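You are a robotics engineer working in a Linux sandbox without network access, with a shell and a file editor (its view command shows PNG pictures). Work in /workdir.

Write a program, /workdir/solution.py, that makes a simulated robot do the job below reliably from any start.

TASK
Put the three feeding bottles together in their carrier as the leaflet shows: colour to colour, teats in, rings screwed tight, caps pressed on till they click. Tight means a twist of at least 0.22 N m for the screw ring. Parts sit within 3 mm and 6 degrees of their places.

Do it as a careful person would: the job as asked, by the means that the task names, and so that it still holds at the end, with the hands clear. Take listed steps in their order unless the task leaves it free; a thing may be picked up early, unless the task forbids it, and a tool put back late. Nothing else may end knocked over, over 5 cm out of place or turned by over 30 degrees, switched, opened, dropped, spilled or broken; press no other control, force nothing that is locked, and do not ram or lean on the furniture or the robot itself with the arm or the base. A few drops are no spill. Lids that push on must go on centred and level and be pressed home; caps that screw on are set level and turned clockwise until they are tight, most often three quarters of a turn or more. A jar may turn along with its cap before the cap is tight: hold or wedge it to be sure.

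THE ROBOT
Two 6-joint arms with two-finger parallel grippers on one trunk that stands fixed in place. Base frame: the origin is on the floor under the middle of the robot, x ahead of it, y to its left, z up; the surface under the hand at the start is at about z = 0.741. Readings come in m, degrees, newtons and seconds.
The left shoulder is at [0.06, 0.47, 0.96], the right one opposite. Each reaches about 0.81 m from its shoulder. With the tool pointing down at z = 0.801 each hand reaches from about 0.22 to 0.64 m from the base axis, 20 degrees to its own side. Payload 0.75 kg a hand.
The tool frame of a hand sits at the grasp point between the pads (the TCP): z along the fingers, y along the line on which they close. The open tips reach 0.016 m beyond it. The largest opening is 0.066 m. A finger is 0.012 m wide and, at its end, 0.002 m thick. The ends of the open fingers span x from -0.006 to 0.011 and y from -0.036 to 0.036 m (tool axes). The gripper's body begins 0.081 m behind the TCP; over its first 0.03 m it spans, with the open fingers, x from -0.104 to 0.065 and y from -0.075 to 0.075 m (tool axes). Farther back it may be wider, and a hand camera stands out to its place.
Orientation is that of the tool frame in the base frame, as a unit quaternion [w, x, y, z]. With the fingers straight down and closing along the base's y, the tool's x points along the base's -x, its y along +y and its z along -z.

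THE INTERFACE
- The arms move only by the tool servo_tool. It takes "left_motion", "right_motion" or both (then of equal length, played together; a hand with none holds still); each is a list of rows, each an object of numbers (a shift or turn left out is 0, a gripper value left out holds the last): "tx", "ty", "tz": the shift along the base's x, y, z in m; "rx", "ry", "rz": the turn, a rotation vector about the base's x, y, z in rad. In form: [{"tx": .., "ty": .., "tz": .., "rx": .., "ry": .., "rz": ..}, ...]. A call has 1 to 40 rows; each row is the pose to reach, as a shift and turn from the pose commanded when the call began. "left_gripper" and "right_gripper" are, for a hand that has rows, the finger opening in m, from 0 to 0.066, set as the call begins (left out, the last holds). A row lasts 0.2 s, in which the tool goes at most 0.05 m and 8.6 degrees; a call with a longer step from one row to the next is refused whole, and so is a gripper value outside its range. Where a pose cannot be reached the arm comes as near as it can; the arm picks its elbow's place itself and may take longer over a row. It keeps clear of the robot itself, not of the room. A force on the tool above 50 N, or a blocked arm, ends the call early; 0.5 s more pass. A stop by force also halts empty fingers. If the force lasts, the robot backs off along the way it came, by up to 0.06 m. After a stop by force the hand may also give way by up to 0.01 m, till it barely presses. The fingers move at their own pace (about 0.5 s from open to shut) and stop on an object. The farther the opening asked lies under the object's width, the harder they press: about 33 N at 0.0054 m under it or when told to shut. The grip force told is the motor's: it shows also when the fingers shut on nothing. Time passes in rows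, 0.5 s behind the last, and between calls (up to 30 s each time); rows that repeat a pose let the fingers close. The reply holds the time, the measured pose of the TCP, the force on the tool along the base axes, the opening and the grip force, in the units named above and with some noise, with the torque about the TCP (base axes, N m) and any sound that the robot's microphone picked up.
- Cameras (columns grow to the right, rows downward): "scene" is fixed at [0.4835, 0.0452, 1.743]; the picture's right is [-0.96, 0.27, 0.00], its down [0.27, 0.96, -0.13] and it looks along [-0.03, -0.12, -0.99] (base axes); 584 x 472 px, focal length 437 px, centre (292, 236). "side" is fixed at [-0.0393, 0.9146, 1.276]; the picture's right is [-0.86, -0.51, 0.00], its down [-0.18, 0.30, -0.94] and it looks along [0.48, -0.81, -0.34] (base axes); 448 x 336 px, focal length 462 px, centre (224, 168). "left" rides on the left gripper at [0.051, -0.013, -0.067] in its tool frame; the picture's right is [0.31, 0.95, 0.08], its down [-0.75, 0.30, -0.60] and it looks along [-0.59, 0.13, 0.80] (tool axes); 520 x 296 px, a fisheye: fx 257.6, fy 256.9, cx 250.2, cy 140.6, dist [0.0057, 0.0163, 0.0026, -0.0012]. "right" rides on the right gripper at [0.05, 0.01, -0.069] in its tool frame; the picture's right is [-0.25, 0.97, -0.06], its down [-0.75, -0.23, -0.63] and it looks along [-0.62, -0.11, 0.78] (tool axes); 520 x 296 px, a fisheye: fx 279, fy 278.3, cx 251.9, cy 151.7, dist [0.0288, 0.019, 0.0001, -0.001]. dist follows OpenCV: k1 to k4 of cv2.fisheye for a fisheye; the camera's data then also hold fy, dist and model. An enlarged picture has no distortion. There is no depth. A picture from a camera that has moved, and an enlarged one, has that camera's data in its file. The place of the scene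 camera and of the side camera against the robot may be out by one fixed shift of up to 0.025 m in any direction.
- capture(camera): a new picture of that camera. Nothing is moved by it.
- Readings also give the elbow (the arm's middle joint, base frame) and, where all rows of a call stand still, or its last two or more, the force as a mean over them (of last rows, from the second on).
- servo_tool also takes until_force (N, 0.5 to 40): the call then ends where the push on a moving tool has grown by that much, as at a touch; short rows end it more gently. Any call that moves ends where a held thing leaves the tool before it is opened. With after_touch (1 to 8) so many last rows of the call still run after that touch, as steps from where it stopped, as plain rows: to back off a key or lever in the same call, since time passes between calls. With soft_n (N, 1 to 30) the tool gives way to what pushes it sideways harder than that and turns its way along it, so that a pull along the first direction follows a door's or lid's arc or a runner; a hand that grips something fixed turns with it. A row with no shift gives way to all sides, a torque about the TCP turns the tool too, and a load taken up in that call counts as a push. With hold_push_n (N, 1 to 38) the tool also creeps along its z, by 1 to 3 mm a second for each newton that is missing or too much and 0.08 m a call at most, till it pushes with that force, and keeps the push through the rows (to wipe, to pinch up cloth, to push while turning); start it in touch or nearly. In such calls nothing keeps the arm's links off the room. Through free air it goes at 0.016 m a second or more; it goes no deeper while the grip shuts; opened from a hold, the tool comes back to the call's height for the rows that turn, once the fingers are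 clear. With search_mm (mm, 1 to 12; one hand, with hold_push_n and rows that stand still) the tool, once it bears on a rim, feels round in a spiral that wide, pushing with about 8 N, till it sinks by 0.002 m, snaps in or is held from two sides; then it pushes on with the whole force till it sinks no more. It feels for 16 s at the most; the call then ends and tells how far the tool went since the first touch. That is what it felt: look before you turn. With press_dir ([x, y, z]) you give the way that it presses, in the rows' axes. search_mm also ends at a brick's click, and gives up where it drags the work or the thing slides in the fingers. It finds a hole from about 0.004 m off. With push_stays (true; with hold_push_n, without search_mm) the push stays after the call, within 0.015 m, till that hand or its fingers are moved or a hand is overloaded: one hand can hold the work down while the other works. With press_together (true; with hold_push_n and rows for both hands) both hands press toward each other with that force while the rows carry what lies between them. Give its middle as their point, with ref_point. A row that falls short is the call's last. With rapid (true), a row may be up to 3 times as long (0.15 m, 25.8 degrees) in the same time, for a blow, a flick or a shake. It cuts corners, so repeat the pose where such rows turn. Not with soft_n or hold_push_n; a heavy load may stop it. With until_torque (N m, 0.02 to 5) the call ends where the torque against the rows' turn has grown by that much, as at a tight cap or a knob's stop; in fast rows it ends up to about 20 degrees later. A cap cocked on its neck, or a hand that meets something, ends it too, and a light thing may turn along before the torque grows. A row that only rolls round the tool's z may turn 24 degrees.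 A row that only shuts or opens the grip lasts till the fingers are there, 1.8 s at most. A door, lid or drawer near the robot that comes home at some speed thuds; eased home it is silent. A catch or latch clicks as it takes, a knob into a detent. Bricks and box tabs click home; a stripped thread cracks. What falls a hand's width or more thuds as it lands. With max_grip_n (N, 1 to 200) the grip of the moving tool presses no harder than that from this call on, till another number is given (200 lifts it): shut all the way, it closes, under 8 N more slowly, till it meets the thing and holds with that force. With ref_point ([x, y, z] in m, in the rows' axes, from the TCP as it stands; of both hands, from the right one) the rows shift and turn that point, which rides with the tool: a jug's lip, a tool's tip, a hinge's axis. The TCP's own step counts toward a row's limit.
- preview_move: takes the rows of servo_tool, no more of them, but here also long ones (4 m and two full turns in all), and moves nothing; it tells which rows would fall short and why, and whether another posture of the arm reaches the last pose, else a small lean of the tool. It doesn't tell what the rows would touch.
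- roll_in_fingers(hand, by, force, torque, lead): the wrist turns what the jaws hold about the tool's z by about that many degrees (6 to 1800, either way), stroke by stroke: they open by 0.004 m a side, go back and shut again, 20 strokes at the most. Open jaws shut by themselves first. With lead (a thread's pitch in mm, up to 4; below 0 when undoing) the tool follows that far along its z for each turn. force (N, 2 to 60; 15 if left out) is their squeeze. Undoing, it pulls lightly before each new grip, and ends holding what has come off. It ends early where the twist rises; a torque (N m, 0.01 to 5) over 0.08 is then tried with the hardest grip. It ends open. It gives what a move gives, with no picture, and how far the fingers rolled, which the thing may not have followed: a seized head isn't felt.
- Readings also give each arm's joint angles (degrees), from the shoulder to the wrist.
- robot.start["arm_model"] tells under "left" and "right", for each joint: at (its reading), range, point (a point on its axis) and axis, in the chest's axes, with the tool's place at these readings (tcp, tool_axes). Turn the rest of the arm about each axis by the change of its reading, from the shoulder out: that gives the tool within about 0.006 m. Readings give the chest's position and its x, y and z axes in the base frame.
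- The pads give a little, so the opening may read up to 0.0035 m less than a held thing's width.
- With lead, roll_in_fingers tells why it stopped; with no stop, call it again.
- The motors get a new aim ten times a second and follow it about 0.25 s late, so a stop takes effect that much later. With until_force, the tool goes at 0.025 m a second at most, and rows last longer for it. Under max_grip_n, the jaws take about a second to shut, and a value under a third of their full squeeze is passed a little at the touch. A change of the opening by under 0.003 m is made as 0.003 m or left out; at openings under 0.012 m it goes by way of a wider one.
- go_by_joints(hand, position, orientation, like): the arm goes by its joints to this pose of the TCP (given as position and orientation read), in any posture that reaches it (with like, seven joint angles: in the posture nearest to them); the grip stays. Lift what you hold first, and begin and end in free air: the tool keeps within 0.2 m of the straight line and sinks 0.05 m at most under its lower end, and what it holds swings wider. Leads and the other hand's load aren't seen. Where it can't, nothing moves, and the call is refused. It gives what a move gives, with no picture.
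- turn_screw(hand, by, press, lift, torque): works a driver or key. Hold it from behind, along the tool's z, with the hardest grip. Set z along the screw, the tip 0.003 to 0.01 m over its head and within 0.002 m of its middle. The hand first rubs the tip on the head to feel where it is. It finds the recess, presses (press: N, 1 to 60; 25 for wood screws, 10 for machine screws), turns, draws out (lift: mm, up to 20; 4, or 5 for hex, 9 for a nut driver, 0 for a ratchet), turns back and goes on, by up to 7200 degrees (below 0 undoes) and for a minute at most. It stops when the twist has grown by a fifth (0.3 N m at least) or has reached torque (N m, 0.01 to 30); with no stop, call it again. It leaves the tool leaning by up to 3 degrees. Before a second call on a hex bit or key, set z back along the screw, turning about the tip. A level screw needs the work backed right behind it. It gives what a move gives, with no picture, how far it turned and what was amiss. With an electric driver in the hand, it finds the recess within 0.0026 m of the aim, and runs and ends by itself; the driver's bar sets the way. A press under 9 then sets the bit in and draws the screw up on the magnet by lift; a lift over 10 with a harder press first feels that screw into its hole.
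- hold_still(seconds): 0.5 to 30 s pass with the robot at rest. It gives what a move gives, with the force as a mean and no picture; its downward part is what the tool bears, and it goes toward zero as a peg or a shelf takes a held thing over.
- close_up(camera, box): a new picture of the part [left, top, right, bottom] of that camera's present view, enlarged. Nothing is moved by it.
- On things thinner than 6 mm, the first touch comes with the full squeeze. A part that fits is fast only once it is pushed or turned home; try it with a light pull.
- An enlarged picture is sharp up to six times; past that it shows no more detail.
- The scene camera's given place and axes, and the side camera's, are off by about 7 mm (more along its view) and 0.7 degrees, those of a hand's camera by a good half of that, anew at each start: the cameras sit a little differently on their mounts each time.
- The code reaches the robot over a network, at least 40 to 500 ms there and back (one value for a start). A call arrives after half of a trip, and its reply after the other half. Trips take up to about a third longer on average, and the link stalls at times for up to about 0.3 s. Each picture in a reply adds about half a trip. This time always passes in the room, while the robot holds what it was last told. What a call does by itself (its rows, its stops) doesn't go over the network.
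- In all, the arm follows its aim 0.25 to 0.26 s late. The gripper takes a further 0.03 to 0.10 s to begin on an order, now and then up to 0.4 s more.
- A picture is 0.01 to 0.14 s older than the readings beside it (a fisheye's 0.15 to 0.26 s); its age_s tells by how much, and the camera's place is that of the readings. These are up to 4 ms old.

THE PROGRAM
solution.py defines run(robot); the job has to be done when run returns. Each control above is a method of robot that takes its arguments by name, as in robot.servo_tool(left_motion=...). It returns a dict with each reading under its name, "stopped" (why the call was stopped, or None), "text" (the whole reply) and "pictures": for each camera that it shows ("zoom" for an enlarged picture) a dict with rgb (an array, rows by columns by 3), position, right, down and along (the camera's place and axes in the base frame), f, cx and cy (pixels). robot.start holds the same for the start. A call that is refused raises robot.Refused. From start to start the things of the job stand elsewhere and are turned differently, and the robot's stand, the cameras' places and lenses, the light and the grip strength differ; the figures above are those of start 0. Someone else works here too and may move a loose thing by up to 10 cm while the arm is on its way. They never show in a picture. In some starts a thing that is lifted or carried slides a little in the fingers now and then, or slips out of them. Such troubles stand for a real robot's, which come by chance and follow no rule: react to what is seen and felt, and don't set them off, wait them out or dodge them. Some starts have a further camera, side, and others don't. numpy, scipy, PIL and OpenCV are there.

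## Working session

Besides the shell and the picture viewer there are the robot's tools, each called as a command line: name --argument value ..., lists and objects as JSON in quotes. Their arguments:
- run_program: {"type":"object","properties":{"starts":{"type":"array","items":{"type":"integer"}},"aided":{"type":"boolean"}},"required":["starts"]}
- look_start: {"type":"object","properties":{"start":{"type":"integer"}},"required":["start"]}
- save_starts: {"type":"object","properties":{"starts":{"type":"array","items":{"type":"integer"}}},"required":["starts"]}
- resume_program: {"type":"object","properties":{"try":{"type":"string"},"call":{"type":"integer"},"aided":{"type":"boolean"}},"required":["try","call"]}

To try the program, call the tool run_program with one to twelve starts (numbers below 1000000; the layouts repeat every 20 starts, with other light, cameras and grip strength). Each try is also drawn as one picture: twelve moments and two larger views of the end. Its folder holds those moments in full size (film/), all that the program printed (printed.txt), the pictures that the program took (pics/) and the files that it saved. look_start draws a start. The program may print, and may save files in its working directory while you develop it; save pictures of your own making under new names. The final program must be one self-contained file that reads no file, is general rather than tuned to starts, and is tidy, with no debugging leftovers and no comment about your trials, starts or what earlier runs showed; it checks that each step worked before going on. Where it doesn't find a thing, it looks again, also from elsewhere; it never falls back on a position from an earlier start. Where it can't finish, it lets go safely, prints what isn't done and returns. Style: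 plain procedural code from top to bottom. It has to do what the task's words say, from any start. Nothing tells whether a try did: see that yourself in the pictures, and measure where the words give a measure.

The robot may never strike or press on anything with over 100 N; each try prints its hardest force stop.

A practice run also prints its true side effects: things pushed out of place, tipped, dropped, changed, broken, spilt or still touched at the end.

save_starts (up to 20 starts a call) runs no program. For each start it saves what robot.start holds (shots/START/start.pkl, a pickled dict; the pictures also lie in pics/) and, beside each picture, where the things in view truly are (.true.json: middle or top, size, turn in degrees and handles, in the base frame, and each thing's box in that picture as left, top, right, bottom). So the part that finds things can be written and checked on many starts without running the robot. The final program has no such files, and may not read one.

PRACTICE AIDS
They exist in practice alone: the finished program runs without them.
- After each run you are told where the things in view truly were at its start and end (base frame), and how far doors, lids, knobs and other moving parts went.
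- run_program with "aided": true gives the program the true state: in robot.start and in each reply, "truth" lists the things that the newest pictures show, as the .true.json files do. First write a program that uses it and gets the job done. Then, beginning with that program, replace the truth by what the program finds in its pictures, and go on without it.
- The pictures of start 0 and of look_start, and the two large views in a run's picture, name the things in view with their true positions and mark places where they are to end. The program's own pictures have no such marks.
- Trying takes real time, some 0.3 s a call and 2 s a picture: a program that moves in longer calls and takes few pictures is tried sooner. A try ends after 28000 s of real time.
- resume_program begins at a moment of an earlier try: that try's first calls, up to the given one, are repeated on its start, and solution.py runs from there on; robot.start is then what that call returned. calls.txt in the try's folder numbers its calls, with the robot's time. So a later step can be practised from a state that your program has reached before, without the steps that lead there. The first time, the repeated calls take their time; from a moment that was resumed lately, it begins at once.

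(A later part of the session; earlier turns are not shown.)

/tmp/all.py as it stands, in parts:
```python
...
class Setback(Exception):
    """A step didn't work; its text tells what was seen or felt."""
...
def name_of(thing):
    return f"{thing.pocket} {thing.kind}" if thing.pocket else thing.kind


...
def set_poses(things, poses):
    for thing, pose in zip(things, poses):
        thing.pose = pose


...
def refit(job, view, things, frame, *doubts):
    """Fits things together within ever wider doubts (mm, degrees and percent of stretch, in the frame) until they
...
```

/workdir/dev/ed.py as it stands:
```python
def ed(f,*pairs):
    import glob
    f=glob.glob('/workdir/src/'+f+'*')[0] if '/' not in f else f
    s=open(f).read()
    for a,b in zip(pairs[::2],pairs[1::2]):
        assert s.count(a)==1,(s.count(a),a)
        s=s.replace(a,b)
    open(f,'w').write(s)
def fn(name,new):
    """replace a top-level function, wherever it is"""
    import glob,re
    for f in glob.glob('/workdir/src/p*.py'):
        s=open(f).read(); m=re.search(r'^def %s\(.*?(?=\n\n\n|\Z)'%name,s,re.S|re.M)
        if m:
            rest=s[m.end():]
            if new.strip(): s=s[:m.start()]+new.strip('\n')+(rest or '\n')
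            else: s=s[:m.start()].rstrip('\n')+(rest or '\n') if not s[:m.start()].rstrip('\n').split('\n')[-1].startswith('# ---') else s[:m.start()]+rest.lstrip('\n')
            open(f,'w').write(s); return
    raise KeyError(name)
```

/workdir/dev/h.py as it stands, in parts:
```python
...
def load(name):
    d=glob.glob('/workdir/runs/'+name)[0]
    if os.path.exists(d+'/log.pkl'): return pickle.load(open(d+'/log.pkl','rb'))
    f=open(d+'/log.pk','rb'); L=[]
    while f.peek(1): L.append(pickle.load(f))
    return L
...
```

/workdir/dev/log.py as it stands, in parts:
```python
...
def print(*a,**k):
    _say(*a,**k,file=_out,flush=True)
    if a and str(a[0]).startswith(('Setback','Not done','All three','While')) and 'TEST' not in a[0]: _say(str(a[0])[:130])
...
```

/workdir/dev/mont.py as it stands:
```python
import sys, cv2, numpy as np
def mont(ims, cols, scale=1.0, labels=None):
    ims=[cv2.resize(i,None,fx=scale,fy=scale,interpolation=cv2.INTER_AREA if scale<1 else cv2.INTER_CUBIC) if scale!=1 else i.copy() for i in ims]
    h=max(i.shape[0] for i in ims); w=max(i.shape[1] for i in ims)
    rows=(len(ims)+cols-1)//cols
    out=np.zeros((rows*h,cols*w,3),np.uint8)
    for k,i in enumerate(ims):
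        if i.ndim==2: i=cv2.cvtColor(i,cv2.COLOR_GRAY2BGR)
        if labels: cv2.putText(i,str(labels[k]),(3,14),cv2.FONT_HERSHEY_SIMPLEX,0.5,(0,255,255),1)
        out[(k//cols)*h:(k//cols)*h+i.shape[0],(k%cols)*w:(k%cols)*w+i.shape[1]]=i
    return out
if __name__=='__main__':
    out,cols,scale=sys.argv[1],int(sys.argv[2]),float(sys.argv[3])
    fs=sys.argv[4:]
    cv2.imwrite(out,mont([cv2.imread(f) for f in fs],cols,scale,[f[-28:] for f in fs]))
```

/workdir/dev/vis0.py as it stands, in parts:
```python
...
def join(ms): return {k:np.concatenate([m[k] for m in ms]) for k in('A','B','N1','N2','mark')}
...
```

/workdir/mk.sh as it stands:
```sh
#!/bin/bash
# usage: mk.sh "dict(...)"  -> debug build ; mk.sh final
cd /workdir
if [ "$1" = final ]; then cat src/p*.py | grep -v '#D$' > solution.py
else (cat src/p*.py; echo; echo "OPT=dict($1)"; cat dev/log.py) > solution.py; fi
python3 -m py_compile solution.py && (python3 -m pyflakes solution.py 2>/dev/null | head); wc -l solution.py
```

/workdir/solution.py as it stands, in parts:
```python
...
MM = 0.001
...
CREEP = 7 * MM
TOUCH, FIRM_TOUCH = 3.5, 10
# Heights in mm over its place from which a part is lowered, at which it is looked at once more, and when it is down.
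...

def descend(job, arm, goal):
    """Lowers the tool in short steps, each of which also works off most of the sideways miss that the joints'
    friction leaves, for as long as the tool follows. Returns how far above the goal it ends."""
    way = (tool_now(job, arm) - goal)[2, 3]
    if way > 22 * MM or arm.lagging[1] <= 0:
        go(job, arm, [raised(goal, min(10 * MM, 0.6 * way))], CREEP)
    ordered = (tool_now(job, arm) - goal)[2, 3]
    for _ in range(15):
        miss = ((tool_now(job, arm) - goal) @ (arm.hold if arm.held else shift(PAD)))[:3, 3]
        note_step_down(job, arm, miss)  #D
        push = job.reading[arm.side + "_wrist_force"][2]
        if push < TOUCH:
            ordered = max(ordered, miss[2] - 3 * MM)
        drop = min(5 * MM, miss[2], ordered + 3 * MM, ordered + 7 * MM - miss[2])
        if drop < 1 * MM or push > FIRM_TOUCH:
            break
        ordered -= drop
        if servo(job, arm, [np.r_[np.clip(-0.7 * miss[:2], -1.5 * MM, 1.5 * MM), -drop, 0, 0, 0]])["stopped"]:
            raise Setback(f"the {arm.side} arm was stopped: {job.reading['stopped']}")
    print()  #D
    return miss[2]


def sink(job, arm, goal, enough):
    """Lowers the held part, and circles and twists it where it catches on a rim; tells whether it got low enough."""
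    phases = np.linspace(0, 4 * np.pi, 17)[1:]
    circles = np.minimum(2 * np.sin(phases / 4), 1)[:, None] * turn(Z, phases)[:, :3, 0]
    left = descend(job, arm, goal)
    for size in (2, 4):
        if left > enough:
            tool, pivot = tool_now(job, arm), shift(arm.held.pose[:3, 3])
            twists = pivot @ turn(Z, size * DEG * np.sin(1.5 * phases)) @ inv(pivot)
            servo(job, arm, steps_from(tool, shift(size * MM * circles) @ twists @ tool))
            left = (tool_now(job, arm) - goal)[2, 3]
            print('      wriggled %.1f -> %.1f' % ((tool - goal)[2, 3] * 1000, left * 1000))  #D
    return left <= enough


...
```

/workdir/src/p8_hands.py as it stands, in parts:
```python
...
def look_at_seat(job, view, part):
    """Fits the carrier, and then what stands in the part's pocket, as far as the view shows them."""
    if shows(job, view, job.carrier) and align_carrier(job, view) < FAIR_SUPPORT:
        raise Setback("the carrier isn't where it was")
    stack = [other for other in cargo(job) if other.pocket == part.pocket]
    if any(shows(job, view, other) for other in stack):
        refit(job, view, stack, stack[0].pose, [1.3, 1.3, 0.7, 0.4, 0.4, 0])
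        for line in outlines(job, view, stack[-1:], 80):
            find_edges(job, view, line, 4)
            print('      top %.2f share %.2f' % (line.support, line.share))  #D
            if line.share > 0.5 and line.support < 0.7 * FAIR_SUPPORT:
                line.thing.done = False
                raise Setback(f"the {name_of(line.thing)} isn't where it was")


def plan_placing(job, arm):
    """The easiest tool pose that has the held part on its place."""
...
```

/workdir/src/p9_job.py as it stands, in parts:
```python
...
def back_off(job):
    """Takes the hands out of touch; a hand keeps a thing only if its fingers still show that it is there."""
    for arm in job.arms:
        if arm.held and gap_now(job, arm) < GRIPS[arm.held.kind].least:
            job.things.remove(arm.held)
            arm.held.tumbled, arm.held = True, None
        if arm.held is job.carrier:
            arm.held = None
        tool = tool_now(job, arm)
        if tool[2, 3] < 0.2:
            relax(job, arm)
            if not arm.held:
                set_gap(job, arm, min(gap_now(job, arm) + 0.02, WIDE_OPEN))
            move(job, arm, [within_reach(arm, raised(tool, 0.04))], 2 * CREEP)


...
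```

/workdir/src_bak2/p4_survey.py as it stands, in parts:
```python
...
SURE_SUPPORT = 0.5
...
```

```bash
cd /workdir && python3 - <<'E'
exec(open('/workdir/dev/ed.py').read())
ed('p8','''    """Fits the carrier, and then what stands in the part's pocket, as far as the view shows them."""''',
'''    """Fits the carrier, and then what stands in the part's pocket, as far as the view shows them clearly."""''',
'''        refit(job, view, stack, stack[0].pose, [1.3, 1.3, 0.7, 0.4, 0.4, 0])
''','''        poses = [other.pose for other in stack]
        support = refit(job, view, stack, stack[0].pose, [1.3, 1.3, 0.7, 0.4, 0.4, 0])
''','''                raise Setback(f"the {name_of(line.thing)} isn't where it was")
''','''                raise Setback(f"the {name_of(line.thing)} isn't where it was")
        if support < SURE_SUPPORT:
            set_poses(stack, poses)
''')
E
cat src/p4_survey.py; grep -h -o "stopped: stopped[^;]*" runs/0[3-6]*/out.txt | sed 's/[0-9]\+/N/g' | sort | uniq -c
```

```text
# ---------------------------------------------------------------- the table as the scene camera sees it

CELL = 5 * MM
CELLS = np.stack(np.meshgrid(np.arange(0, 1, CELL), np.arange(-1, 1, CELL), [0], indexing="ij"), -1)[:, :, 0]
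TRAY_FLOOR = 4 * MM
PLAIN = {"teat": "yellow"}
ALL_ROUND = turn(Z, np.arange(0, 360, 15) * DEG)
STANDING = {"tray": turn(Z, np.arange(0, 180, 6) * DEG), "carrier": turn(Z, np.arange(0, 360, 8) * DEG),
            "bottle": ALL_ROUND[:6:2], "teat": ALL_ROUND[:1], "ring": ALL_ROUND[:1], "cap": ALL_ROUND[:1]}
# The leans at which a part that has tumbled may come to rest.
TUMBLED_LEANS = {"bottle": [90], "teat": [50, 115], "ring": [90, 180], "cap": [100, 130, 180]}


def smoothed(mask, operation, diameter):
    disc = cv2.getStructuringElement(cv2.MORPH_ELLIPSE, (round(diameter / CELL) | 1,) * 2)
    return cv2.morphologyEx(mask.astype(np.uint8), operation, disc) > 0


def at_cells(layer, points):
    rows, columns, _ = np.moveaxis(np.round((points - CELLS[0, 0]) / CELL).astype(int), -1, 0)
    return layer[rows.clip(0, layer.shape[0] - 1), columns.clip(0, layer.shape[1] - 1)]


def patch_areas(mask):
    """For each cell of a mask, the area of the patch that it belongs to."""
    _, labels = cv2.connectedComponents(mask.astype(np.uint8))
    return mask * np.bincount(labels.ravel())[labels] * CELL ** 2


def distance_to_feet(job, things, points):
    """How far points, seen from above, are outside the nearest of some things that stand on the table."""
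    return np.min([np.ones(points.shape[:-1]),
                   *(distance_to_thing(job, thing, points * [1, 1, 0] + 6 * MM * Z) for thing in things)], axis=0)


def floor_at(job, points):
    return TRAY_FLOOR * (distance_to_feet(job, job.trays, points) < 0)


def missing(job, kind=None):
    return [thing for thing in [job.carrier, *job.parts] if thing not in job.things and kind in (None, thing.kind)]


def map_table(view):
    """What the cells of the table's plane show. Bare table is bluish, or part of the largest patch without edges."""
    spots = pixels(view, CELLS)
    seen = in_picture(view, spots) & (CELLS[..., 0] > STAND_CORNER[0])
    rgb = sample(cv2.GaussianBlur(np.float32(view.rgb) / 255, (0, 0), 1), spots) * seen[..., None] + 0.02
    rgb /= np.median(rgb[rgb.min(-1) >= np.percentile(rgb.min(-1), 98)], axis=0)
    steps = cv2.morphologyEx(rgb, cv2.MORPH_GRADIENT, np.ones((3, 3))).max(-1)
    calm = patch_areas(smoothed(seen & (steps < 0.07), cv2.MORPH_OPEN, 0.03))
    coolness = np.log(rgb[..., 1] * rgb[..., 2] / rgb[..., 0] ** 2) * (rgb.max(-1) > 0.2)
    blue = smoothed(coolness > 0.35 * max(np.median(coolness[calm == calm.max()]), 0.2), cv2.MORPH_OPEN, 0.01)
    return Record(seen=seen, bare=patch_areas(blue | (calm == calm.max())) > 0.01, calm=calm > 0.01,
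                  edges=steps > 0.1, pale=rgb.min(-1) > 0.55)


def mark_busy_cells(job, table):
    """Adds to the map the leaflet's cells, and those that are worth a closer look."""
    known = distance_to_feet(job, job.trays + [job.carrier] * (job.carrier.pose is not None), CELLS) < 0.02
    beyond = smoothed(~table.bare & ~known, cv2.MORPH_OPEN, 0.13)
    table.leaflet = patch_areas(smoothed(beyond & table.pale & ~table.calm, cv2.MORPH_OPEN, 0.01)) > 0.01
    edges = smoothed(table.edges & ~smoothed(beyond, cv2.MORPH_DILATE, 0.05), cv2.MORPH_CLOSE, 0.04)
    table.busy = smoothed(smoothed(edges, cv2.MORPH_OPEN, 0.035) | known, cv2.MORPH_DILATE, 0.04) & table.seen
    for thing in [job.carrier, *job.parts]:
        if thing.pose is not None and (thing.tumbled or thing not in job.things):
            around = norm(CELLS - middle_of(job, thing) * [1, 1, 0], axis=-1) < 0.13
            table.busy |= around & table.seen & ~table.calm & ~table.leaflet


def off_centre(view, points):
    return abs(pixels(view, points) / view.extent - 0.5).max(-1)


def best_view(views, thing):
    return min(views, key=lambda view: off_centre(view, thing.pose[None, :3, 3]))


def look_from_above(job):
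    """Maps the table and finds the trays on it, in the scene camera's whole picture."""
    job.overview = view = make_view(job, job.robot.capture(camera="scene")["pictures"]["scene"])
    job.table = map_table(view)
    view.cells = CELLS[::2, ::2][(smoothed(job.table.bare, cv2.MORPH_CLOSE, 0.4) & ~job.table.bare)[::2, ::2]]
    found = search(job, [view], make_thing("tray", "brown", None), 2, 0)
    job.trays = (found + [tray for tray in job.trays if not overlaps(job, tray, found)])[:2]
    mark_busy_cells(job, job.table)


def enlarged_views(job):
    """Enlarged views of the scene camera, which share the table's busy cells among them."""
    whole, cells, views = job.overview, CELLS[job.table.busy], []
    half = whole.extent / whole.extent.min() * min(0.2 * whole.focus[0] / whole.pose[2, 3], whole.extent.min() / 2)
    left = np.clip(pixels(whole, cells[::7]), 0.2 * half, whole.extent - 0.2 * half)
    while len(left) > 8 and len(views) < 6:
        middles = np.clip(left[::3], half, whole.extent - half)
        margins = (abs(left - middles[:, None]) / half).max(-1)
        best = np.argmax(np.clip(1 - (margins / 0.85) ** 4, 0, 1).sum(1))
        box = [int(side) for side in np.r_[middles[best] - half, middles[best] + half]]
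        views.append(make_view(job, job.robot.close_up(camera="scene", box=box)["pictures"]["zoom"]))
        left = left[margins[best] > 0.85]
    margins = np.array([off_centre(view, cells) for view in views])
    for view, margin in zip(views, margins):
        view.cells = cells[margin <= np.minimum(margins.min(0), 0.5)]
    return views


def any_attitude(kind):
    """All the ways in which a part may stand or lie."""
    return np.vstack([STANDING[kind], *(ALL_ROUND[::(24 if angle > 170 else 1 if kind == "bottle" else 2)]
                                        @ turn(Y, angle * DEG) for angle in TUMBLED_LEANS[kind])])


def unexplained(job, view):
    """A mask of the picture without the things that have been found."""
    mask = np.ones(view.lab.shape, np.float32)
    for thing in job.things:
        spots = pixels(view, job.size * thing.shape.starts, thing.pose)
        if in_picture(view, spots).any():
            cv2.fillConvexPoly(mask, cv2.convexHull(spots.astype(np.int32)), (0, 0, 0))
    return cv2.erode(mask, None, iterations=4)


def likely_poses(job, view, pattern):
    """Scores a shape's outline, in each attitude, over the view's cells; gives the best pose of each patch."""
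    eye, probe, tray = view.pose[:3, 3], copy_of(pattern, None), pattern.kind == "tray"
    attitudes = any_attitude(probe.kind) if probe.tumbled else STANDING[probe.kind] / np.r_[3 * [job.size ** tray], 1]
    slopes = unexplained(job, view) ** (not tray) * slopes_of(
        view, max(probe.shape.radius / 35, (2 + probe.tumbled) * MM) * view.focus[0] / eye[2])
    patches = np.floor(view.cells / max(0.045, probe.shape.radius)) @ [1, 1000, 0]
    for patch, probe.pose in product(np.unique(patches), resting(job, probe, attitudes)):
        middle = middle_of(job, probe)
        cells = view.cells[patches == patch]
        places = cells + (eye - cells) * middle[2] / eye[2] - middle
        poses = shift(places + np.outer(floor_at(job, places + middle) * (not tray), Z)) @ probe.pose
        probe.pose = poses[len(poses) // 2]
        line = outline(job, view, probe, [probe], 32 + 8 * len(probe.shape.marks))
        if line.share > 0.4:
            scores = likeness(job, view, line, poses, slopes) / len(line.points)
            yield Record(score=scores.max(), pose=poses[scores.argmax()], view=view)


def overlaps(job, thing, others):
    return sum(distance_to_thing(job, other, middle_of(job, thing)[None])[0] < 8 * MM for other in others)


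def try_guess(job, view, probe, size_doubt):
    """Fits a guess, which also tells how much larger than thought the thing is. A tray keeps its own measures,
    and a part that has tumbled may lean on something."""
    tray = probe.kind == "tray"
    frame = shift(middle_of(job, probe) * [1, 1, probe.tumbled]) @ turn(Z, bearing(probe.pose[:3, 1]))
    doubt = [3, 3, 5, 9, 12, 10, 0, 0, 0] if probe.tumbled else [3, 3, 0, 0, 0, 10, 3 * tray, 3 * tray, 0]
    lines = fit(job, view, [probe], frame, np.c_[spread_of(doubt), size_doubt * GROWTH])
    probe.view, probe.support = view, sum(line.support * min(1, line.share / 0.6) for line in lines)
    probe.larger = norm(probe.pose[:3, 2])
    probe.pose = probe.pose if tray else unstretched(probe.pose)
    return probe


def search(job, views, pattern, count, size_doubt, least=SURE_SUPPORT):
    """Looks all over the views for so many things like the pattern."""
    guesses = [guess for view in views for guess in likely_poses(job, view, pattern)]
    taken, tried, found = job.things * (pattern.kind != "tray"), [], []
    for guess in sorted(guesses, key=lambda guess: -guess.score):
        probe = copy_of(pattern, guess.pose)
        certain = [other for other in tried if other.support > CERTAIN_SUPPORT]
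        if len(certain) == count or len(tried) == 15 * count + 25 * probe.tumbled:
            break
        if not overlaps(job, probe, taken + certain) and overlaps(job, probe, tried) < 3 + 12 * probe.tumbled:
            tried.append(try_guess(job, guess.view, probe, size_doubt))
    for probe in sorted(tried, key=lambda probe: -probe.support):
        probe.ok = not overlaps(job, probe, found)  #D
        ruled_out = found + job.false_finds * bool(probe.support < CERTAIN_SUPPORT and probe.kind in TUMBLED_LEANS)
        if len(found) < count and probe.support > least and not overlaps(job, probe, ruled_out):
            found.append(probe)
    print('  ', pattern.kind, ' '.join('%.2f#%d' % (p.support, tried.index(p)) for p in found), 'next %.2f' % max([p.support for p in tried if p.ok and not any(p is f for f in found)] + [0]), end='')  #D
    return found


def colour_match(job, thing, colour):
    """How much of this colour a thing shows in the view in which it was found."""
    spots = pixels(thing.view, job.size * thing.shape.skin * [0.85, 0.85, 1], thing.pose)
    return np.median(sample(thing.view.lab, spots[None])[0], axis=0) @ TINTS[colour]


def behind_stand(job, points):
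    """Which of the points the robot's stand hides from the scene camera."""
    rays = unit(job.overview.pose[:3, 3] - points)
    return ~unblocked(job, points, rays, [stand_under(job, arm) for arm in job.arms])


def find_unmoved(job, views):
    """Adds to the job's things the missing parts that still lie where they were. One that lay behind the stand
    is left for the hand's camera to check."""
    for part in missing(job):
        if part.pocket and part.pose is not None and not (part.aboard or part.tumbled):
            probe = try_guess(job, best_view(views, part), copy_of(part, part.pose), 0)
            print(' %s %.2f' % (part.kind[0], probe.support), end='')  #D
            if probe.support > GOOD_SUPPORT and not overlaps(job, probe, job.things):
                part.pose = probe.pose
                job.things.append(part)
            elif behind_stand(job, skin_points(job, [part])).mean() > 0.4:
                job.things.append(part)


def find_missing(job, views, wanted):
    """Searches for missing parts of one kind, tells them apart by colour and adds them to the job's things.
    Once the hands are at work, a part that is no longer found may have tumbled."""
    kind = wanted[0].kind
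    pattern = make_thing(kind, PLAIN.get(kind, "white") if wanted[1:] else wanted[0].colour, None)
    pattern.tumbled = any(part.tumbled for part in wanted)
    found = search(job, views, pattern, len(wanted), 0 if job.calibrations else 0.012)
    order = max(permutations(wanted, len(found)), key=lambda order: sum(
        colour_match(job, probe, part.colour) for probe, part in zip(found, order)))
    set_poses(order, [probe.pose for probe in found])
    job.things += order
    for part in wanted:
        part.tumbled = pattern.tumbled or bool(job.calibrations and part.pose is not None and part not in order)
      3 stopped: stopped in row N (left hand): it sank and bears again, or is held from two sides
      1 stopped: stopped in row N (left hand): the force on the tool changed by as much as was asked
      1 stopped: stopped in row N (left hand): the force on the tool passed its limit at N N (the readings are from after the stop)
      4 stopped: stopped in row N (left hand): the held thing left the tool
      2 stopped: stopped in row N (right hand): the force on the tool passed its limit at N N (the readings are from after the stop)
     20 stopped: stopped in row N (right hand): the held thing left the tool
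```

```bash
cd /workdir && python3 - <<'E'
exec(open('/workdir/dev/ed.py').read())
ed('p9','''fingers still show that it is there."""
''','''fingers still show that it is there."""
    job.reading = job.robot.hold_still(seconds=1)
''')
E
cat dev/log.py | head -70; ./mk.sh "setbacks=10"
```

```text
import pickle as _pickle, time as _time, os as _os
np.set_printoptions(precision=1,suppress=True,linewidth=200)
_out=open('out.txt','w')
_say=print
D=Record(LOG=[],map=None,resumed=False,setbacks=0,truth=[],n=0,im=None,view=None,base=0,job=None,ids={})
def print(*a,**k):
    _say(*a,**k,file=_out,flush=True)
    if a and str(a[0]).startswith(('Setback','Not done','All three','While')) and 'TEST' not in a[0]: _say(str(a[0])[:130])
_KIND={'bottle carrier':'carrier','feeding bottle':'bottle','bottle teat':'teat','screw ring':'ring','teat cap':'cap'}
def _mine(x):
    k,b,dz=D.map; c=(x['centre'][0]+1j*x['centre'][1])*k+b
    return np.array([c.real,c.imag,x['centre'][2]+dz])
def true_of(job,t):
    T=[x for x in D.truth if _KIND.get(x['name'])==t.kind]
    if not T or D.map is None: return ''
    m=middle_of(job,t); x=min(T,key=lambda x:norm(_mine(x)-m))
    return 'E%s tilt %d/%.0f'%(((m-_mine(x))*1000).round(1),x['tilt'],lean(t.pose)/DEG)+(' yaw %.0f'%((bearing(t.pose[:3,0])/DEG-np.angle(D.map[0])/DEG-x['yaw']+45)%90-45) if t.shape.angular else '')
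def note_calibration(job):
    print('\nsize %.4f'%job.size,*[(a.errors[:9]*np.repeat([1/DEG,1000],[6,3])).round(1) for a in job.arms])
    T=[x for n,k,r in D.LOG[-32:] for x in r.get('truth') or [] if x['name'] in _KIND]
    if not T: return
    A=np.array([middle_of(job,t) for t in job.things]); B=np.array([min((x['centre'] for x in T if _KIND[x['name']]==t.kind),key=lambda c:norm(c[:2]-a[:2])) for t,a in zip(job.things,A)])
    a,b=A[:,:2]@[1,1j],B[:,:2]@[1,1j]; k=np.vdot(b-b.mean(),a-a.mean()); k/=abs(k)
    D.map=k,a.mean()-k*b.mean(),np.mean(A[:,2]-B[:,2]); print('map residual %.1f'%(abs(a-k*b-D.map[1]).max()*1000))
_BGR=dict(brown=(0,255,255),pink=(255,0,255),blue=(255,0,0),green=(0,160,0),yellow=(0,0,255),white=(0,0,0))
def note_fit(job,view,things,lines,frame,before):
    if things[0].tumbled and not any(a.held is things[0] for a in job.arms): return
    if view is not D.view:
        D.view=view; D.n=len(D.LOG)-1+D.base; D.im=np.ascontiguousarray((view.rgb[...,::-1]).astype(np.uint8)); D.lines={}
    for l in lines: D.lines[id(l.thing)]=pixels(view,job.size*l.points,l.thing.pose),_BGR[l.thing.colour]
    im=D.im.copy()
    for P,col in D.lines.values():
        for p in P:
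            if abs(p).max()<3000: cv2.circle(im,tuple(int(x) for x in np.round(p*16)),14,col,-1,cv2.LINE_AA,4)
    cv2.imwrite('f%03d.jpg'%D.n,im,[cv2.IMWRITE_JPEG_QUALITY,92])
    d=untwist(inv(frame)@things[0].pose@inv(before)@frame)*np.repeat([1000,1/DEG],3); t=things[0] if things[0].kind=='carrier' else things[-1]
    print('    #%d fit %s%s sup %.2f share %.2f d%s'%(D.n,'held ' if any(a.held is t for a in job.arms) else '',t.kind+'+'*(len(things)>1),support_of(lines),sum(l.share for l in lines if l.thing is t),d.round(1)),true_of(job,t))
def note_move(job,arm,goal,tag=''):
    r=job.reading
    print('      [%d] %s off%s F%s T%.2f g%.1f'%(len(D.LOG)-1+D.base,tag,(steps_from(goal,tool_now(job,arm))*np.repeat([1000,1/DEG],3)).round(1),np.round(r.get(arm.side+'_mean force',r[arm.side+'_wrist_force'])),r[arm.side+'_torque'][2],gap_now(job,arm)*1000))
def note_step_down(job,arm,miss):
    print(' (%.1f %.1f %.1f|%.0f)'%(*(miss*1000),job.reading[arm.side+'_wrist_force'][2]),end='')
def _slim(job):
    keep=job.robot,job.views; job.robot=None; job.views=[]
    _pickle.dump((job,D.map),open('job%03d.pkl'%(len(D.LOG)-1+D.base),'wb')); job.robot,job.views=keep
def note_step(job,name):
    if name=='carrier' and D.map:
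        for x in {x['name']:x for n,k,r in D.LOG[-8:] for x in r.get('truth') or [] if 'tray' in x['name']}.values():
            t=min(job.trays,key=lambda t:norm(t.pose[:3,3]-_mine(x))); print('tray E',((t.pose[:3,3]-_mine(x))[:2]*1000).round(1),(norm(t.pose[:3,:2],axis=0)*job.size*[250,203]-1000*np.array(x['size'][1::-1])).round(1))
    print('==== %s call %d t %.0f'%(name,len(D.LOG)-1+D.base,job.reading['t'])); _slim(job)
    if name==OPT.get('until'): raise SystemExit
def note_setback(job):
    D.setbacks+=1; print('     at call',len(D.LOG)-1+D.base); _slim(job); return D.setbacks>=OPT.get('setbacks',99)
def resume(job):
    D.job=job
    if not OPT.get('resume'): return job
    old,D.map=_pickle.load(open(OPT['resume'],'rb')); old.robot=job.robot; D.resumed=not OPT.get('survey'); D.base=int(OPT['resume'].split('job')[-1][:-4]); D.job=old
    if 'left_position' in job.robot.start0: old.reading=job.robot.start0
    old.arms[0].errors,old.arms[1].errors,old.scene_errors=np.split(old.errors,[15,30])
    for a,b in [(old,job),*zip(old.arms,job.arms),*zip([old.carrier,*old.parts],[job.carrier,*job.parts])]:
        for k,v in vars(b).items():
            if k=='shape' or not hasattr(a,k): setattr(a,k,v)
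    if OPT.get('survey'): back_off(old)
    return old
_fit_part=fit_part
def fit_part(job,part):
    if OPT.get('only'):
        part=[p for p in job.parts if name_of(p)==OPT['only']][0]
2126 solution.py
```

```bash
cd /workdir && sed -n 70,130p dev/log.py
```

```text
        part=[p for p in job.parts if name_of(p)==OPT['only']][0]
        arm=pick_up(job,part); look_at_hold(job,arm); set_down(job,arm); raise SystemExit
    _fit_part(job,part)
def resumed(job):
    r=D.resumed; D.resumed=False; return r
_put_on=put_on; D.drops={}; _rng=np.random.default_rng(OPT.get('seed',1))
def put_on(job,arm,part):
    n=D.drops.get(name_of(part),0)
    if n<OPT.get('drops',{}).get(part.kind,0):
        D.drops[name_of(part)]=n+1; make_way_for(job,arm)
        way=(seat_of(job,part)-part.pose)[:3,3]*[1,1,0]; s=_rng.uniform(0,0.6)
        goal=within_reach(arm,shift(way*s+_rng.uniform(.04,.12)*Z)@tool_now(job,arm)@turn(_rng.normal(size=3)*[1,1,0]*OPT.get('tip',12)*DEG))
        travel(job,arm,goal); arm.held=None
        servo(job,arm,np.outer([1,2,3],np.r_[unit(way)*.015,0,0,0]),0.066); set_gap(job,arm,0); arm.held=part; D.setbacks=job.retries=-1
        raise Setback('TEST DROP '+name_of(part))
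    _put_on(job,arm,part)
MOST_SETBACKS+=200*bool(OPT.get('drops'))
_run=run
def run(robot):
    start=robot.start
    if OPT.get('resume'): start=_pickle.load(open('/workdir/dev/anystart.pkl','rb'))[0][2]
    LOG=D.LOG; stream=open('log.pk','wb')
    def note(n,k,r):
        _pickle.dump((n,k,r),stream); stream.flush(); LOG.append((n,None,{'truth':r.get('truth') if len(LOG)<200 else None}))
    note('start',{},start)
    def wrap(name):
        def f(**kw):
            r=getattr(robot,name)(**kw); note(name,kw,r); D.truth=r.get('truth') or D.truth
            if r.get('stopped') or r.get('heard'): print('      [%d] stopped: %s; heard: %s'%(len(LOG)-1+D.base,(r.get('stopped') or '')[:150],r.get('heard')))
            return r
        return f
    proxy=Record(start=start,start0=robot.start,Refused=robot.Refused,**{n:wrap(n) for n in('servo_tool','capture','close_up','hold_still','preview_move','go_by_joints')})
    try:
        _run(proxy)
        proxy.capture(camera='scene')
    except SystemExit: pass
    except Exception:
        import traceback; print(traceback.format_exc()); raise
    finally:
        import resource; _say('cpu %.0f s, %d MB'%(_time.process_time(),resource.getrusage(0).ru_maxrss/1024))
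```

run_program --starts '[436]' --aided true

```text
start 436: the program ran to its end; ended at 1465 s after 740 calls; force stops 1, the hardest at 50 N; side effects: none; picture: runs/063_start436/film.png
truly, at the start (base frame, m): bottle carrier middle [0.415, -0.419, 0.757], turned 130.0 degrees; feeding bottle middle [0.528, -0.135, 0.792], turned 86.0 degrees; bottle teat middle [0.461, -0.243, 0.764], turned 116.0 degrees; feeding bottle middle [0.573, -0.207, 0.792], turned -61.0 degrees; bottle teat middle [0.526, -0.287, 0.764], turned -35.0 degrees; feeding bottle middle [0.663, -0.257, 0.792], turned -16.0 degrees; bottle teat middle [0.586, -0.314, 0.764], turned -81.0 degrees; screw ring middle [0.285, -0.58, 0.753], turned -119.0 degrees; screw ring middle [0.226, -0.555, 0.753], turned 153.0 degrees; teat cap middle [0.218, -0.682, 0.762], turned -75.0 degrees; screw ring middle [0.315, -0.658, 0.753], turned -168.0 degrees; teat cap middle [0.29, -0.719, 0.762], turned 105.0 degrees; ring drying tray middle [0.253, -0.631, 0.744], turned -135.0 degrees; leaflet middle [0.605, -0.608, 0.871], turned -131.0 degrees
truly, at the end (base frame, m): bottle carrier middle [0.415, -0.418, 0.757], turned 130.0 degrees; feeding bottle middle [0.467, -0.481, 0.797], turned 40.0 degrees; bottle teat middle [0.467, -0.48, 0.863], turned 83.0 degrees; feeding bottle middle [0.416, -0.418, 0.797], turned -141.0 degrees; bottle teat middle [0.416, -0.419, 0.863], turned -57.0 degrees; feeding bottle middle [0.363, -0.356, 0.797], turned -53.0 degrees; bottle teat middle [0.363, -0.356, 0.863], turned -68.0 degrees; screw ring middle [0.467, -0.481, 0.848], turned -76.0 degrees; teat cap middle [0.467, -0.481, 0.873], turned 25.0 degrees; screw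 ring middle [0.416, -0.418, 0.848], turned -172.0 degrees; teat cap middle [0.416, -0.418, 0.873], turned -17.0 degrees; screw ring middle [0.363, -0.356, 0.848], turned -89.0 degrees; teat cap middle [0.363, -0.356, 0.873], turned 133.0 degrees; ring drying tray middle [0.273, -0.643, 0.744], turned -131.0 degrees
All three bottles are put together.
cpu 67 s, 340 MB
```

```bash
cd /workdir && grep -n -B16 -A8 "passed its limit" runs/063_start436/out.txt | cut -c1-200; grep -l "passed its limit" runs/*/out.txt
```

```text
134-   grasp right cost 0.11 tilt 8 strain 0.01 crowd 0.00 site 33 hold 8 [17. 47. 70. -2. 57. 18.]
135-    #239 fit teat sup 0.88 share 0.74 d[ 0.8  0.3  0.   0.   0.  -0. ] E[ 0.   0.2 -0.3] tilt 0/0
136-    #241 fit teat sup 0.86 share 0.69 d[-0.2  0.2  0.   0.   0.  -0. ] E[-0.2  0.4 -0.3] tilt 0/0
137-      [243]  off[ 0.4  0.4  0.4  0.3 -0.2 -0.2] F[-5. -0.  2.] T-0.02 g35.0
138-      gap 9.5 force 7
139-    #246 fit held teat sup 0.82 share 0.47 d[ 0.1  0.2 -0.1  0.2 -0.4 -0. ] E[-0.7  0.5 -0.5] tilt 0/1
140-   place cost 0.00 [ 20.   0. 126.  -1.  47.  12.]
141-   place cost 0.00 [ 20.   0. 126.  -1.  47.  12.]
142-    #248 fit held teat sup 0.85 share 0.50 d[ 0.  -0.   0.  -0.  -0.2 -0. ] E[ 0.  -0.1 -0.2] tilt 1/1
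143-    #248 fit carrier+ sup 0.73 share 0.39 d[ 0.1  0.8  0.   0.   0.  -0.2] E[ 0.5 -0.5 -0.4] tilt 0/0 yaw 0
144-    #248 fit bottle sup 0.78 share 0.62 d[-0.  -0.1  0.2  0.  -0.   0. ] E[-0.7 -0.5 -0.2] tilt 0/0 yaw 0
145-      top 0.75 share 0.61
146- (-1.7 1.5 20.2|-0) (1.5 0.4 17.8|2) (3.6 1.1 15.2|2) (2.1 0.7 10.9|3) (1.0 0.2 6.5|3) (0.1 0.0 3.1|3) (-0.5 -0.1 -0.8|2)
147-    #256 fit held teat sup 0.81 share 0.47 d[ 0.1 -0.  -0.  -0.1 -0.3 -0. ] E[-0.1  0.4  0.2] tilt 0/0
148-    #256 fit carrier+ sup 0.77 share 0.26 d[ 0.2 -0.6  0.   0.   0.   0. ] E[ 0.8  0.  -0.4] tilt 0/0 yaw 0
149- (-0.5 -0.7 16.4|2) (-0.4 -0.5 11.1|3) (-0.5 -0.4 6.5|4) (0.8 0.2 1.6|4) (1.6 0.5 1.4|7) (1.8 0.6 0.3|11)
150:      [262] stopped: stopped in row 1 (right hand): the force on the tool passed its limit at 50 N (the readings are from after the stop); the commanded pose is now the me; heard: None
151-    #263 fit held teat sup 0.68 share 0.54 d[ 0.5 -0.3  0.2 -0.6 -0.1  0. ] E[ 0.6  0.1 -0.4] tilt 1/1
152-      down [-0.3 -1.7 -0.5] lean 1.2
153-    #268 fit carrier+ sup 0.68 share 0.32 d[ 0.   0.5  0.   0.   0.  -0.3] E[ 0.3 -0.3 -0.4] tilt 0/0 yaw -0
154-    #268 fit teat sup 0.76 share 0.70 d[ 0.3  0.2  0.3 -0.4  0.2 -0. ] E[-0.3  0.1 -0.9] tilt 0/0
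155-      miss [-0.1 -0.4  0.3] lean 0.4
156-==== pink ring call 268 t 493
157-   grasp right cost 0.68 tilt 8 strain 0.00 crowd 0.09 site 9 hold 8 [-23.  16. 138.  -8.  34. 150.]
158-    #270 fit ring sup 0.90 share 1.00 d[ 0.8  0.2  0.   0.   0.  -0. ] E[ 0.7 -0.  -0.2] tilt 0/0
runs/019_start100/out.txt
runs/020_start100/out.txt
runs/047_start214/out.txt
runs/053_start431/out.txt
runs/063_start436/out.txt
```

```bash
cd /workdir && for r in 019_start100 020_start100 047_start214; do grep -B4 -A3 "passed its limit" runs/$r/out.txt | cut -c1-170; echo; done; python3 - <<'E'
exec(open('/workdir/dev/h.py').read())
L=load('063_start436')
for i in range(257,267):
    n,kw,r=L[i]
    if 'right_position' in r: print(i,r['t'],np.array(r['right_position'])*1000,r['right_wrist_force'],r['right_torque'],r['right_finger_gap'],r['right_grip_force'],len(kw.get('right_motion',[])), np.array(list(kw['right_motion'][0].values()))*1000)
print(L[262][2]['text'])
E
```

```text
z-3 at [ 2.2 -0.4  3.3] lead [ -1.  22.   3. -15.] [ -1.  -5. -20.] tau [-0.2 12.5  3.4 -0.4] [ 9.7  0.5 -3.2] [ -7.4 -12.   26.6]
z-3 at [ 2.2 -0.3  3.2] lead [ -1.  25.   2. -19.] [ -1.  -5. -22.] tau [ 0.4 14.4  3.9 -0.4] [11.1  0.6 -3.7] [ -7.5 -14.7  30.7]
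z-3 at [ 2.2 -0.3  3.2] lead [ -2.  30.   1. -21.] [ -1.  -5. -25.] tau [ 0.  16.1  4.4 -0.5] [12.5  0.8 -4.1] [ -9.  -15.6  34.3]
z-3 at [ 2.4 -0.3  3.1] lead [ -1.  33.   1. -24.] [ -1.  -5. -28.] tau [-0.5 20.9  6.3 -0.5] [16.8  2.3 -4.5] [-10.9 -16.9  44.2]
      [14] stopped: stopped in row 1 (right hand): the force on the tool passed its limit at 55 N (the readings are from after the stop); the commanded pose is now the me
z-3 at [ 3.4 -1.6  3.5] lead [  0.  38.  -1. -27.] [ -2.  -3. -32.] tau [ 0.1 -0.2 -0.5  0.1] [-0.7 -1.1 -0.5] [-1.2 -2.3 -0.5]
z+0 at [ 2.9 -1.4  3.5] lead [  0.  38.  -1. -28.] [ -2.  -4. -32.] tau [ 0.   0.2 -0.  -0. ] [ 0.1 -0.1 -0.1] [-0.3 -0.5  0.4]
z+0 at [ 2.9 -1.4  3.5] lead [  0.  38.  -1. -28.] [ -2.  -4. -32.] tau [-0.   0.1 -0.1 -0. ] [ 0.  -0.2 -0.2] [-0.3 -0.5  0.4]

      gap 15.6 force 32
    #46 fit held carrier sup 0.90 share 0.37 d[-0.2  0.8  0.1 -0.3 -1.1 -0.3] E[-0.3  0.2  0. ] tilt 3/3 yaw 0
   place cost 0.01 [ 69.  39.  88.   6.  46. -36.]
      travel lack 0.018
      [47] stopped: stopped in row 5 (right hand): the force on the tool passed its limit at 50 N (the readings are from after the stop); the commanded pose is now the me
Setback: the right arm was stopped: stopped in row 5 (right hand): the force on the tool passed its limit at 50 N (the readings are from after the stop); the commanded po
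     at call 47
    #48 fit held carrier sup 0.89 share 0.38 d[ 0.2  0.1  0.9  2.6 -2.3  0.5] E[-0.5 -0.6  0.6] tilt 2/2 yaw -0
   place cost 4.00 [ 40.  45.  76.   7.  57. -61.]

    #445 fit ring sup 0.66 share 1.00 d[  2.    2.5 -12.2   0.8  -0.4  -0.3] E[ 1.4  0.4 -8.6] tilt 180/21
    #447 fit ring sup 0.52 share 1.00 d[ 0.1 -0.2  0.2 -0.4 -1.4 -2.1] E[ 1.5  0.2 -8.3] tilt 180/22
    #447 fit ring sup 0.55 share 1.00 d[-0.3 -0.3  1.4 -0.6 -1.1 -0.6] E[ 1.1  0.1 -7.2] tilt 180/22
    #447 fit ring sup 0.52 share 1.00 d[-0.1 -0.1  1.1 -1.7 -4.3 -5. ] E[ 1.4  0.3 -7.4] tilt 180/25
      [449] stopped: stopped in row 7 (right hand): the force on the tool passed its limit at 50 N (the readings are from after the stop); the commanded pose is now the m
Setback: the right arm was stopped: stopped in row 7 (right hand): the force on the tool passed its limit at 50 N (the readings are from after the stop); the commanded po
     at call 449
   tray 0.96#1 0.94#0 next 0.00    #460 fit carrier+ sup 0.80 share 0.80 d[-0.  0.  0.  0.  0. -0.] E[ 0.  -0.4  0. ] tilt 0/0 yaw -0
 r 0.83 r 0.97 c 0.82 c 0.82 c 0.86 missing []

257 480.3 [ 367.6 -359.3  895.7] [1.3, 0.7, 2.6] [-0.01, 0.15, 0.0] 0.009 5.6 1 [ 0.33  0.46 -5.    0.    0.    0.  ]
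258 481.4 [ 367.5 -359.3  891.2] [1.8, 0.8, 3.6] [-0.01, 0.16, -0.04] 0.009 5.5 1 [ 0.26  0.35 -5.    0.    0.    0.  ]
259 482.6 [ 368.8 -358.7  886.3] [0.0, -0.6, 3.8] [-0.04, 0.17, -0.04] 0.009 5.5 1 [ 0.33  0.31 -5.    0.    0.    0.  ]
260 483.7 [ 369.4 -358.5  886.1] [0.8, 0.0, 6.8] [0.0, 0.26, -0.02] 0.009 5.6 1 [-0.57 -0.14 -1.62  0.    0.    0.  ]
261 484.8 [ 369.4 -358.5  885. ] [0.5, -0.1, 11.3] [-0.03, 0.17, -0.02] 0.0095 7.0 1 [-1.12 -0.37 -1.42  0.    0.    0.  ]
262 486.0 [ 368.4 -357.6  885.3] [1.0, 1.2, 0.7] [0.04, 0.04, -0.04] 0.0095 6.7 1 [  4.18   2.04   8.32   7.83 -25.38   0.49]
264 487.7 [ 368.5 -357.7  885.6] [-0.2, 0.3, 2.1] [0.01, 0.12, -0.02] 0.0092 5.9 1 [ 0.  0.  0.  0.  0. -0.]
265 489.1 [ 368.  -357.9  885.6] [-2.4, -0.7, -0.6] [0.1, -0.14, -0.03] 0.0343 0.1 1 [0. 0. 0. 0. 0. 0.]
266 491.4 [ 361.6 -359.9  923.1] [0.6, -0.9, -3.5] [0.0, -0.21, 0.02] 0.0343 0.1 7 [  1.01   1.64  13.46   6.88 -16.27   2.96]
t: 486.0
left_position: [0.171, 0.3409, 0.9915]
left_orientation: [0.0, 0.425, 0.905, 0.001]
left_wrist_force: [-1.9, 0.3, -1.4]
left_torque: [-0.04, -0.12, -0.01]
left_finger_gap: 0.066
left_grip_force: 0.0
left_joint angles: [49.5, -35.4, 0.0, 134.6, -0.2, 81.0, -0.8]
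left_elbow: [-0.0211, 0.565, 1.239]
right_position: [0.3684, -0.3576, 0.8853]
right_orientation: [0.065, -0.085, 0.994, 0.01]
right_wrist_force: [1.0, 1.2, 0.7]
right_torque: [0.04, 0.04, -0.04]
right_finger_gap: 0.0095
right_grip_force: 6.7
right_joint angles: [20.6, 0.1, 0.0, 126.0, -1.3, 46.5, 11.6]
right_elbow: [0.116, -0.4491, 1.2599]
right joints allow a turn about the tool's z of: [160.0, -180.0]
chest position: [-0.0003, 0.0013, 0.9599]
chest axes: [[1.0, 0.0, 0.0004], [0.0, 1.0, -0.0015], [-0.0004, 0.0015, 1.0]]
stops so far: 1, the hardest at 50 N
stopped in row 1 (right hand): the force on the tool passed its limit at 50 N (the readings are from after the stop); the commanded pose is now the measured one
```

```bash
cd /workdir && python3 - <<'E'
import re,glob,numpy as np
rows=[]
for f in sorted(glob.glob('runs/0[4-6]*/out.txt')):
    L=open(f).read().split('\n')
    for i,l in enumerate(L):
        if l.strip().startswith('down') and 'held teat' in L[i-1]:
            j=max(k for k in range(i) if L[k].startswith(' ('))
            st=re.findall(r'\((\S+) (\S+) (\S+)\|(\S+)\)',L[j])
            miss=next((x for x in L[i:i+8] if 'miss [' in x),'')
            rows.append((float(st[-1][3]),f[5:18],' '.join('%s|%s'%(s[2],s[3]) for s in st[-4:]),'W' if any('wriggled' in x for x in L[j:i]) else '','STOP' if any('limit' in x for x in L[j:i]) else '',l.strip(),miss.strip()))
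print(len(rows),np.percentile([r[0] for r in rows],[10,25,50,75,90]))
for r in sorted(rows)[::-1][:22]: print(*r)
E
```

```text
95 [ 3.   5.   9.  11.  12.6]
16.0 051_start415/ 6.1|3 3.0|5 2.8|11 2.8|16   down [-2.7 -0.9  3.6] lean 0.6 
14.0 053_start431/ 11.8|3 6.5|2 4.7|8 4.4|14 W STOP down [-1.3 -1.8  3.2] lean 0.7 miss [ 1.4 -0.2  2. ] lean 0.3
14.0 051_start415/ 12.5|3 7.2|3 3.5|6 3.2|14 W  down [-1.4 -0.1  6.4] lean 5.0 
14.0 050_start415/ 7.5|2 3.3|4 2.9|12 2.9|14   down [-1.2 -1.1  2.3] lean 0.6 miss [-0.4 -1.2  0.7] lean 0.5
14.0 050_start406/ 6.1|2 2.0|3 2.0|5 1.7|14   down [1.6 0.6 1.1] lean 0.3 miss [0.5 0.2 0.3] lean 0.8
13.0 052_start415/ 7.5|2 2.3|3 2.5|8 2.4|13   down [-1.9 -0.6  1.4] lean 0.8 miss [-1.  -0.1  1. ] lean 0.1
13.0 051_start415/ 8.3|2 3.4|4 3.3|13 3.1|13 W  down [-0.9 -0.8  2.3] lean 1.0 miss [-1.2 -0.4  0.6] lean 0.2
13.0 051_start415/ 17.6|2 12.7|3 9.7|8 9.4|13 W  down [-0.8 -1.   6.6] lean 0.9 
13.0 051_start402/ 7.7|2 3.1|9 2.7|12 2.6|13   down [-1.7 -0.4  2. ] lean 1.3 miss [-0.1  0.2  1.6] lean 0.6
13.0 050_start415/ 7.6|1 3.1|4 3.3|10 2.8|13   down [-1.1 -1.6  2.4] lean 0.4 miss [-0.7  0.1  0.5] lean 0.5
12.0 053_start434/ 10.7|3 6.0|2 2.3|6 1.8|12   down [-1.3 -1.   0.8] lean 0.6 miss [-0.   0.1  2. ] lean 0.7
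12.0 050_start415/ 7.9|1 3.4|8 3.4|11 3.3|12 W  down [-6.7 -1.2 -2.1] lean 1.5 miss [-0.7 -0.1  0.7] lean 0.6
12.0 050_start402/ 7.3|2 3.3|5 3.5|9 2.6|12   down [-1.8 -1.   1.6] lean 1.2 miss [ 0.3 -0.3  1.4] lean 0.4
12.0 043_start219/ 7.6|3 2.8|1 1.5|7 1.4|12   down [ 1.8 -0.6  0.5] lean 0.5 miss [ 0.9 -0.7  0.8] lean 1.6
12.0 043_start219/ 2.5|3 1.3|7 1.2|12 1.1|12   down [-1.1 -1.6  0.2] lean 1.9 miss [-0.5 -1.3  0.5] lean 0.4
11.0 063_start436/ 6.5|4 1.6|4 1.4|7 0.3|11  STOP down [-0.3 -1.7 -0.5] lean 1.2 miss [-0.1 -0.4  0.3] lean 0.4
11.0 063_start436/ 1.5|5 1.4|6 1.3|10 1.3|11   down [-0.1 -1.2  0. ] lean 0.2 miss [ 0.3 -0.2 -0.3] lean 0.2
11.0 053_start436/ 7.2|3 1.7|4 1.6|8 1.3|11   down [-1.1 -0.2  0. ] lean 0.7 miss [-0.6 -0.4  0.4] lean 1.3
11.0 053_start435/ 9.0|3 5.4|2 2.1|9 1.9|11   down [ 0.7 -2.3  1. ] lean 0.8 miss [-0.   0.5  0.4] lean 0.6
11.0 053_start431/ 14.2|2 9.4|2 4.4|4 4.1|11 W  down [-1.7 -0.6  2.4] lean 0.9 miss [-0.7 -1.1  1.5] lean 0.6
11.0 053_start431/ 10.7|2 7.0|2 3.6|4 3.3|11   down [-1.7  0.   2.2] lean 0.1 miss [0.2 0.1 2. ] lean 0.7
11.0 053_start429/ 6.5|2 2.9|4 2.8|8 1.7|11   down [3.2 0.8 0.7] lean 2.1 miss [-0.1 -0.4  1.6] lean 0.5
```

```bash
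cd /workdir && python3 - <<'E'
import re,glob,numpy as np
for kind in('bottle','teat','ring','cap'):
  n=0;gain=[]
  for f in sorted(glob.glob('runs/0[4-6]*/out.txt')):
    L=open(f).read().split('\n')
    for i,l in enumerate(L):
        if l.strip().startswith('down') and 'held '+kind in L[i-1]:
            j=max(k for k in range(i) if L[k].startswith(' ('))
            st=np.array(re.findall(r'\((\S+) (\S+) (\S+)\|(\S+)\)',L[j]),float); n+=1
            k=[q for q in range(len(st)) if st[q,2]<=4 and st[q,3]>6]
            if k and k[0]<len(st)-1:
                g=st[k[0],2]-st[-1,2]; gain.append(g)
                if g>1.3: print(kind,f[5:18],' '.join('%s|%d'%(s[2],s[3]) for s in st[-4:]),l.strip())
  print(kind,n,len(gain),np.percentile(gain,[50,90]))
E
```

```text
bottle 88 26 [0.   0.15]
teat 051_start402/ 12.5|2 5.7|2 3.0|9 1.2|11 down [-3.3 -0.7  0.6] lean 0.9
teat 95 34 [0.2 1.1]
ring 96 23 [0.1  0.28]
cap 050_start408/ 7.3|2 5.2|6 3.3|8 1.3|7 down [ 0.3 -0.5  1. ] lean 1.8
cap 053_start430/ 7.7|2 4.5|6 2.8|7 1.2|7 down [-0.4  0.2 -0.1] lean 9.5
cap 78 9 [0.3  1.68]
```

```bash
cd /workdir && python3 - <<'E'
exec(open('/workdir/dev/ed.py').read())
ed('p8','TOUCH, FIRM_TOUCH = 3.5, 10','TOUCH, SURE_TOUCH, FIRM_TOUCH = 3.5, 6, 10',
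'def descend(job, arm, goal):','def descend(job, arm, goal, enough=0.0):',
'if drop < 1 * MM or push > FIRM_TOUCH:','if drop < 1 * MM or push > (FIRM_TOUCH if miss[2] > enough else SURE_TOUCH):',
'    left = descend(job, arm, goal)\n','    left = descend(job, arm, goal, 0.8 * enough)\n')
E
./mk.sh final; awk 'length>120{print FILENAME": "FNR": "length}' solution.py; cat > dev/unused.py <<'E'
import ast,re,collections
src=open('/workdir/solution.py').read(); t=ast.parse(src)
names=[n.name for n in t.body if isinstance(n,(ast.FunctionDef,ast.ClassDef))]
for n in t.body:
    if isinstance(n,ast.Assign): names+=[x.id for g in n.targets for x in ast.walk(g) if isinstance(x,ast.Name)]
loads=collections.Counter(x.id for x in ast.walk(t) if isinstance(x,ast.Name) and isinstance(x.ctx,ast.Load))
print('unused',[n for n in names if not loads[n]], 'dup',[n for n,c in collections.Counter(names).items() if c>1])
for f in ast.walk(t):
    if isinstance(f,ast.FunctionDef):
        L={x.id for x in ast.walk(f) if isinstance(x,ast.Name) and isinstance(x.ctx,ast.Load)}
        S={x.id for x in ast.walk(f) if isinstance(x,ast.Name) and isinstance(x.ctx,ast.Store)}|{a.arg for a in f.args.args}
        if S-L-{'_'}: print(f.name,S-L-{'_'})
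attrs=collections.Counter(x.attr for x in ast.walk(t) if isinstance(x,ast.Attribute) and isinstance(x.ctx,ast.Load))
kw={k.arg for c in ast.walk(t) if isinstance(c,ast.Call) and getattr(c.func,'id','')=='Record' for k in c.keywords if k.arg}|{x.attr for x in ast.walk(t) if isinstance(x,ast.Attribute) and isinstance(x.ctx,ast.Store)}
print('fields never read',[k for k in kw if not attrs[k]])
import builtins
known=set(names)|set(dir(builtins))|{x.id for x in ast.walk(t) if isinstance(x,ast.Name) and isinstance(x.ctx,ast.Store)}|{a.arg for a in ast.walk(t) if isinstance(a,ast.arg)}|{f.name for f in ast.walk(t) if isinstance(f,ast.FunctionDef)}|{(a.asname or a.name) for a in ast.walk(t) if isinstance(a,ast.alias)}
print('unknown',[n for n in loads if n not in known])
E
python3 dev/unused.py; cp solution.py final_v2.py
```

```text
1983 solution.py
unused ['run'] dup []
fields never read ['identity', 'lack']
unknown ['setback']
```

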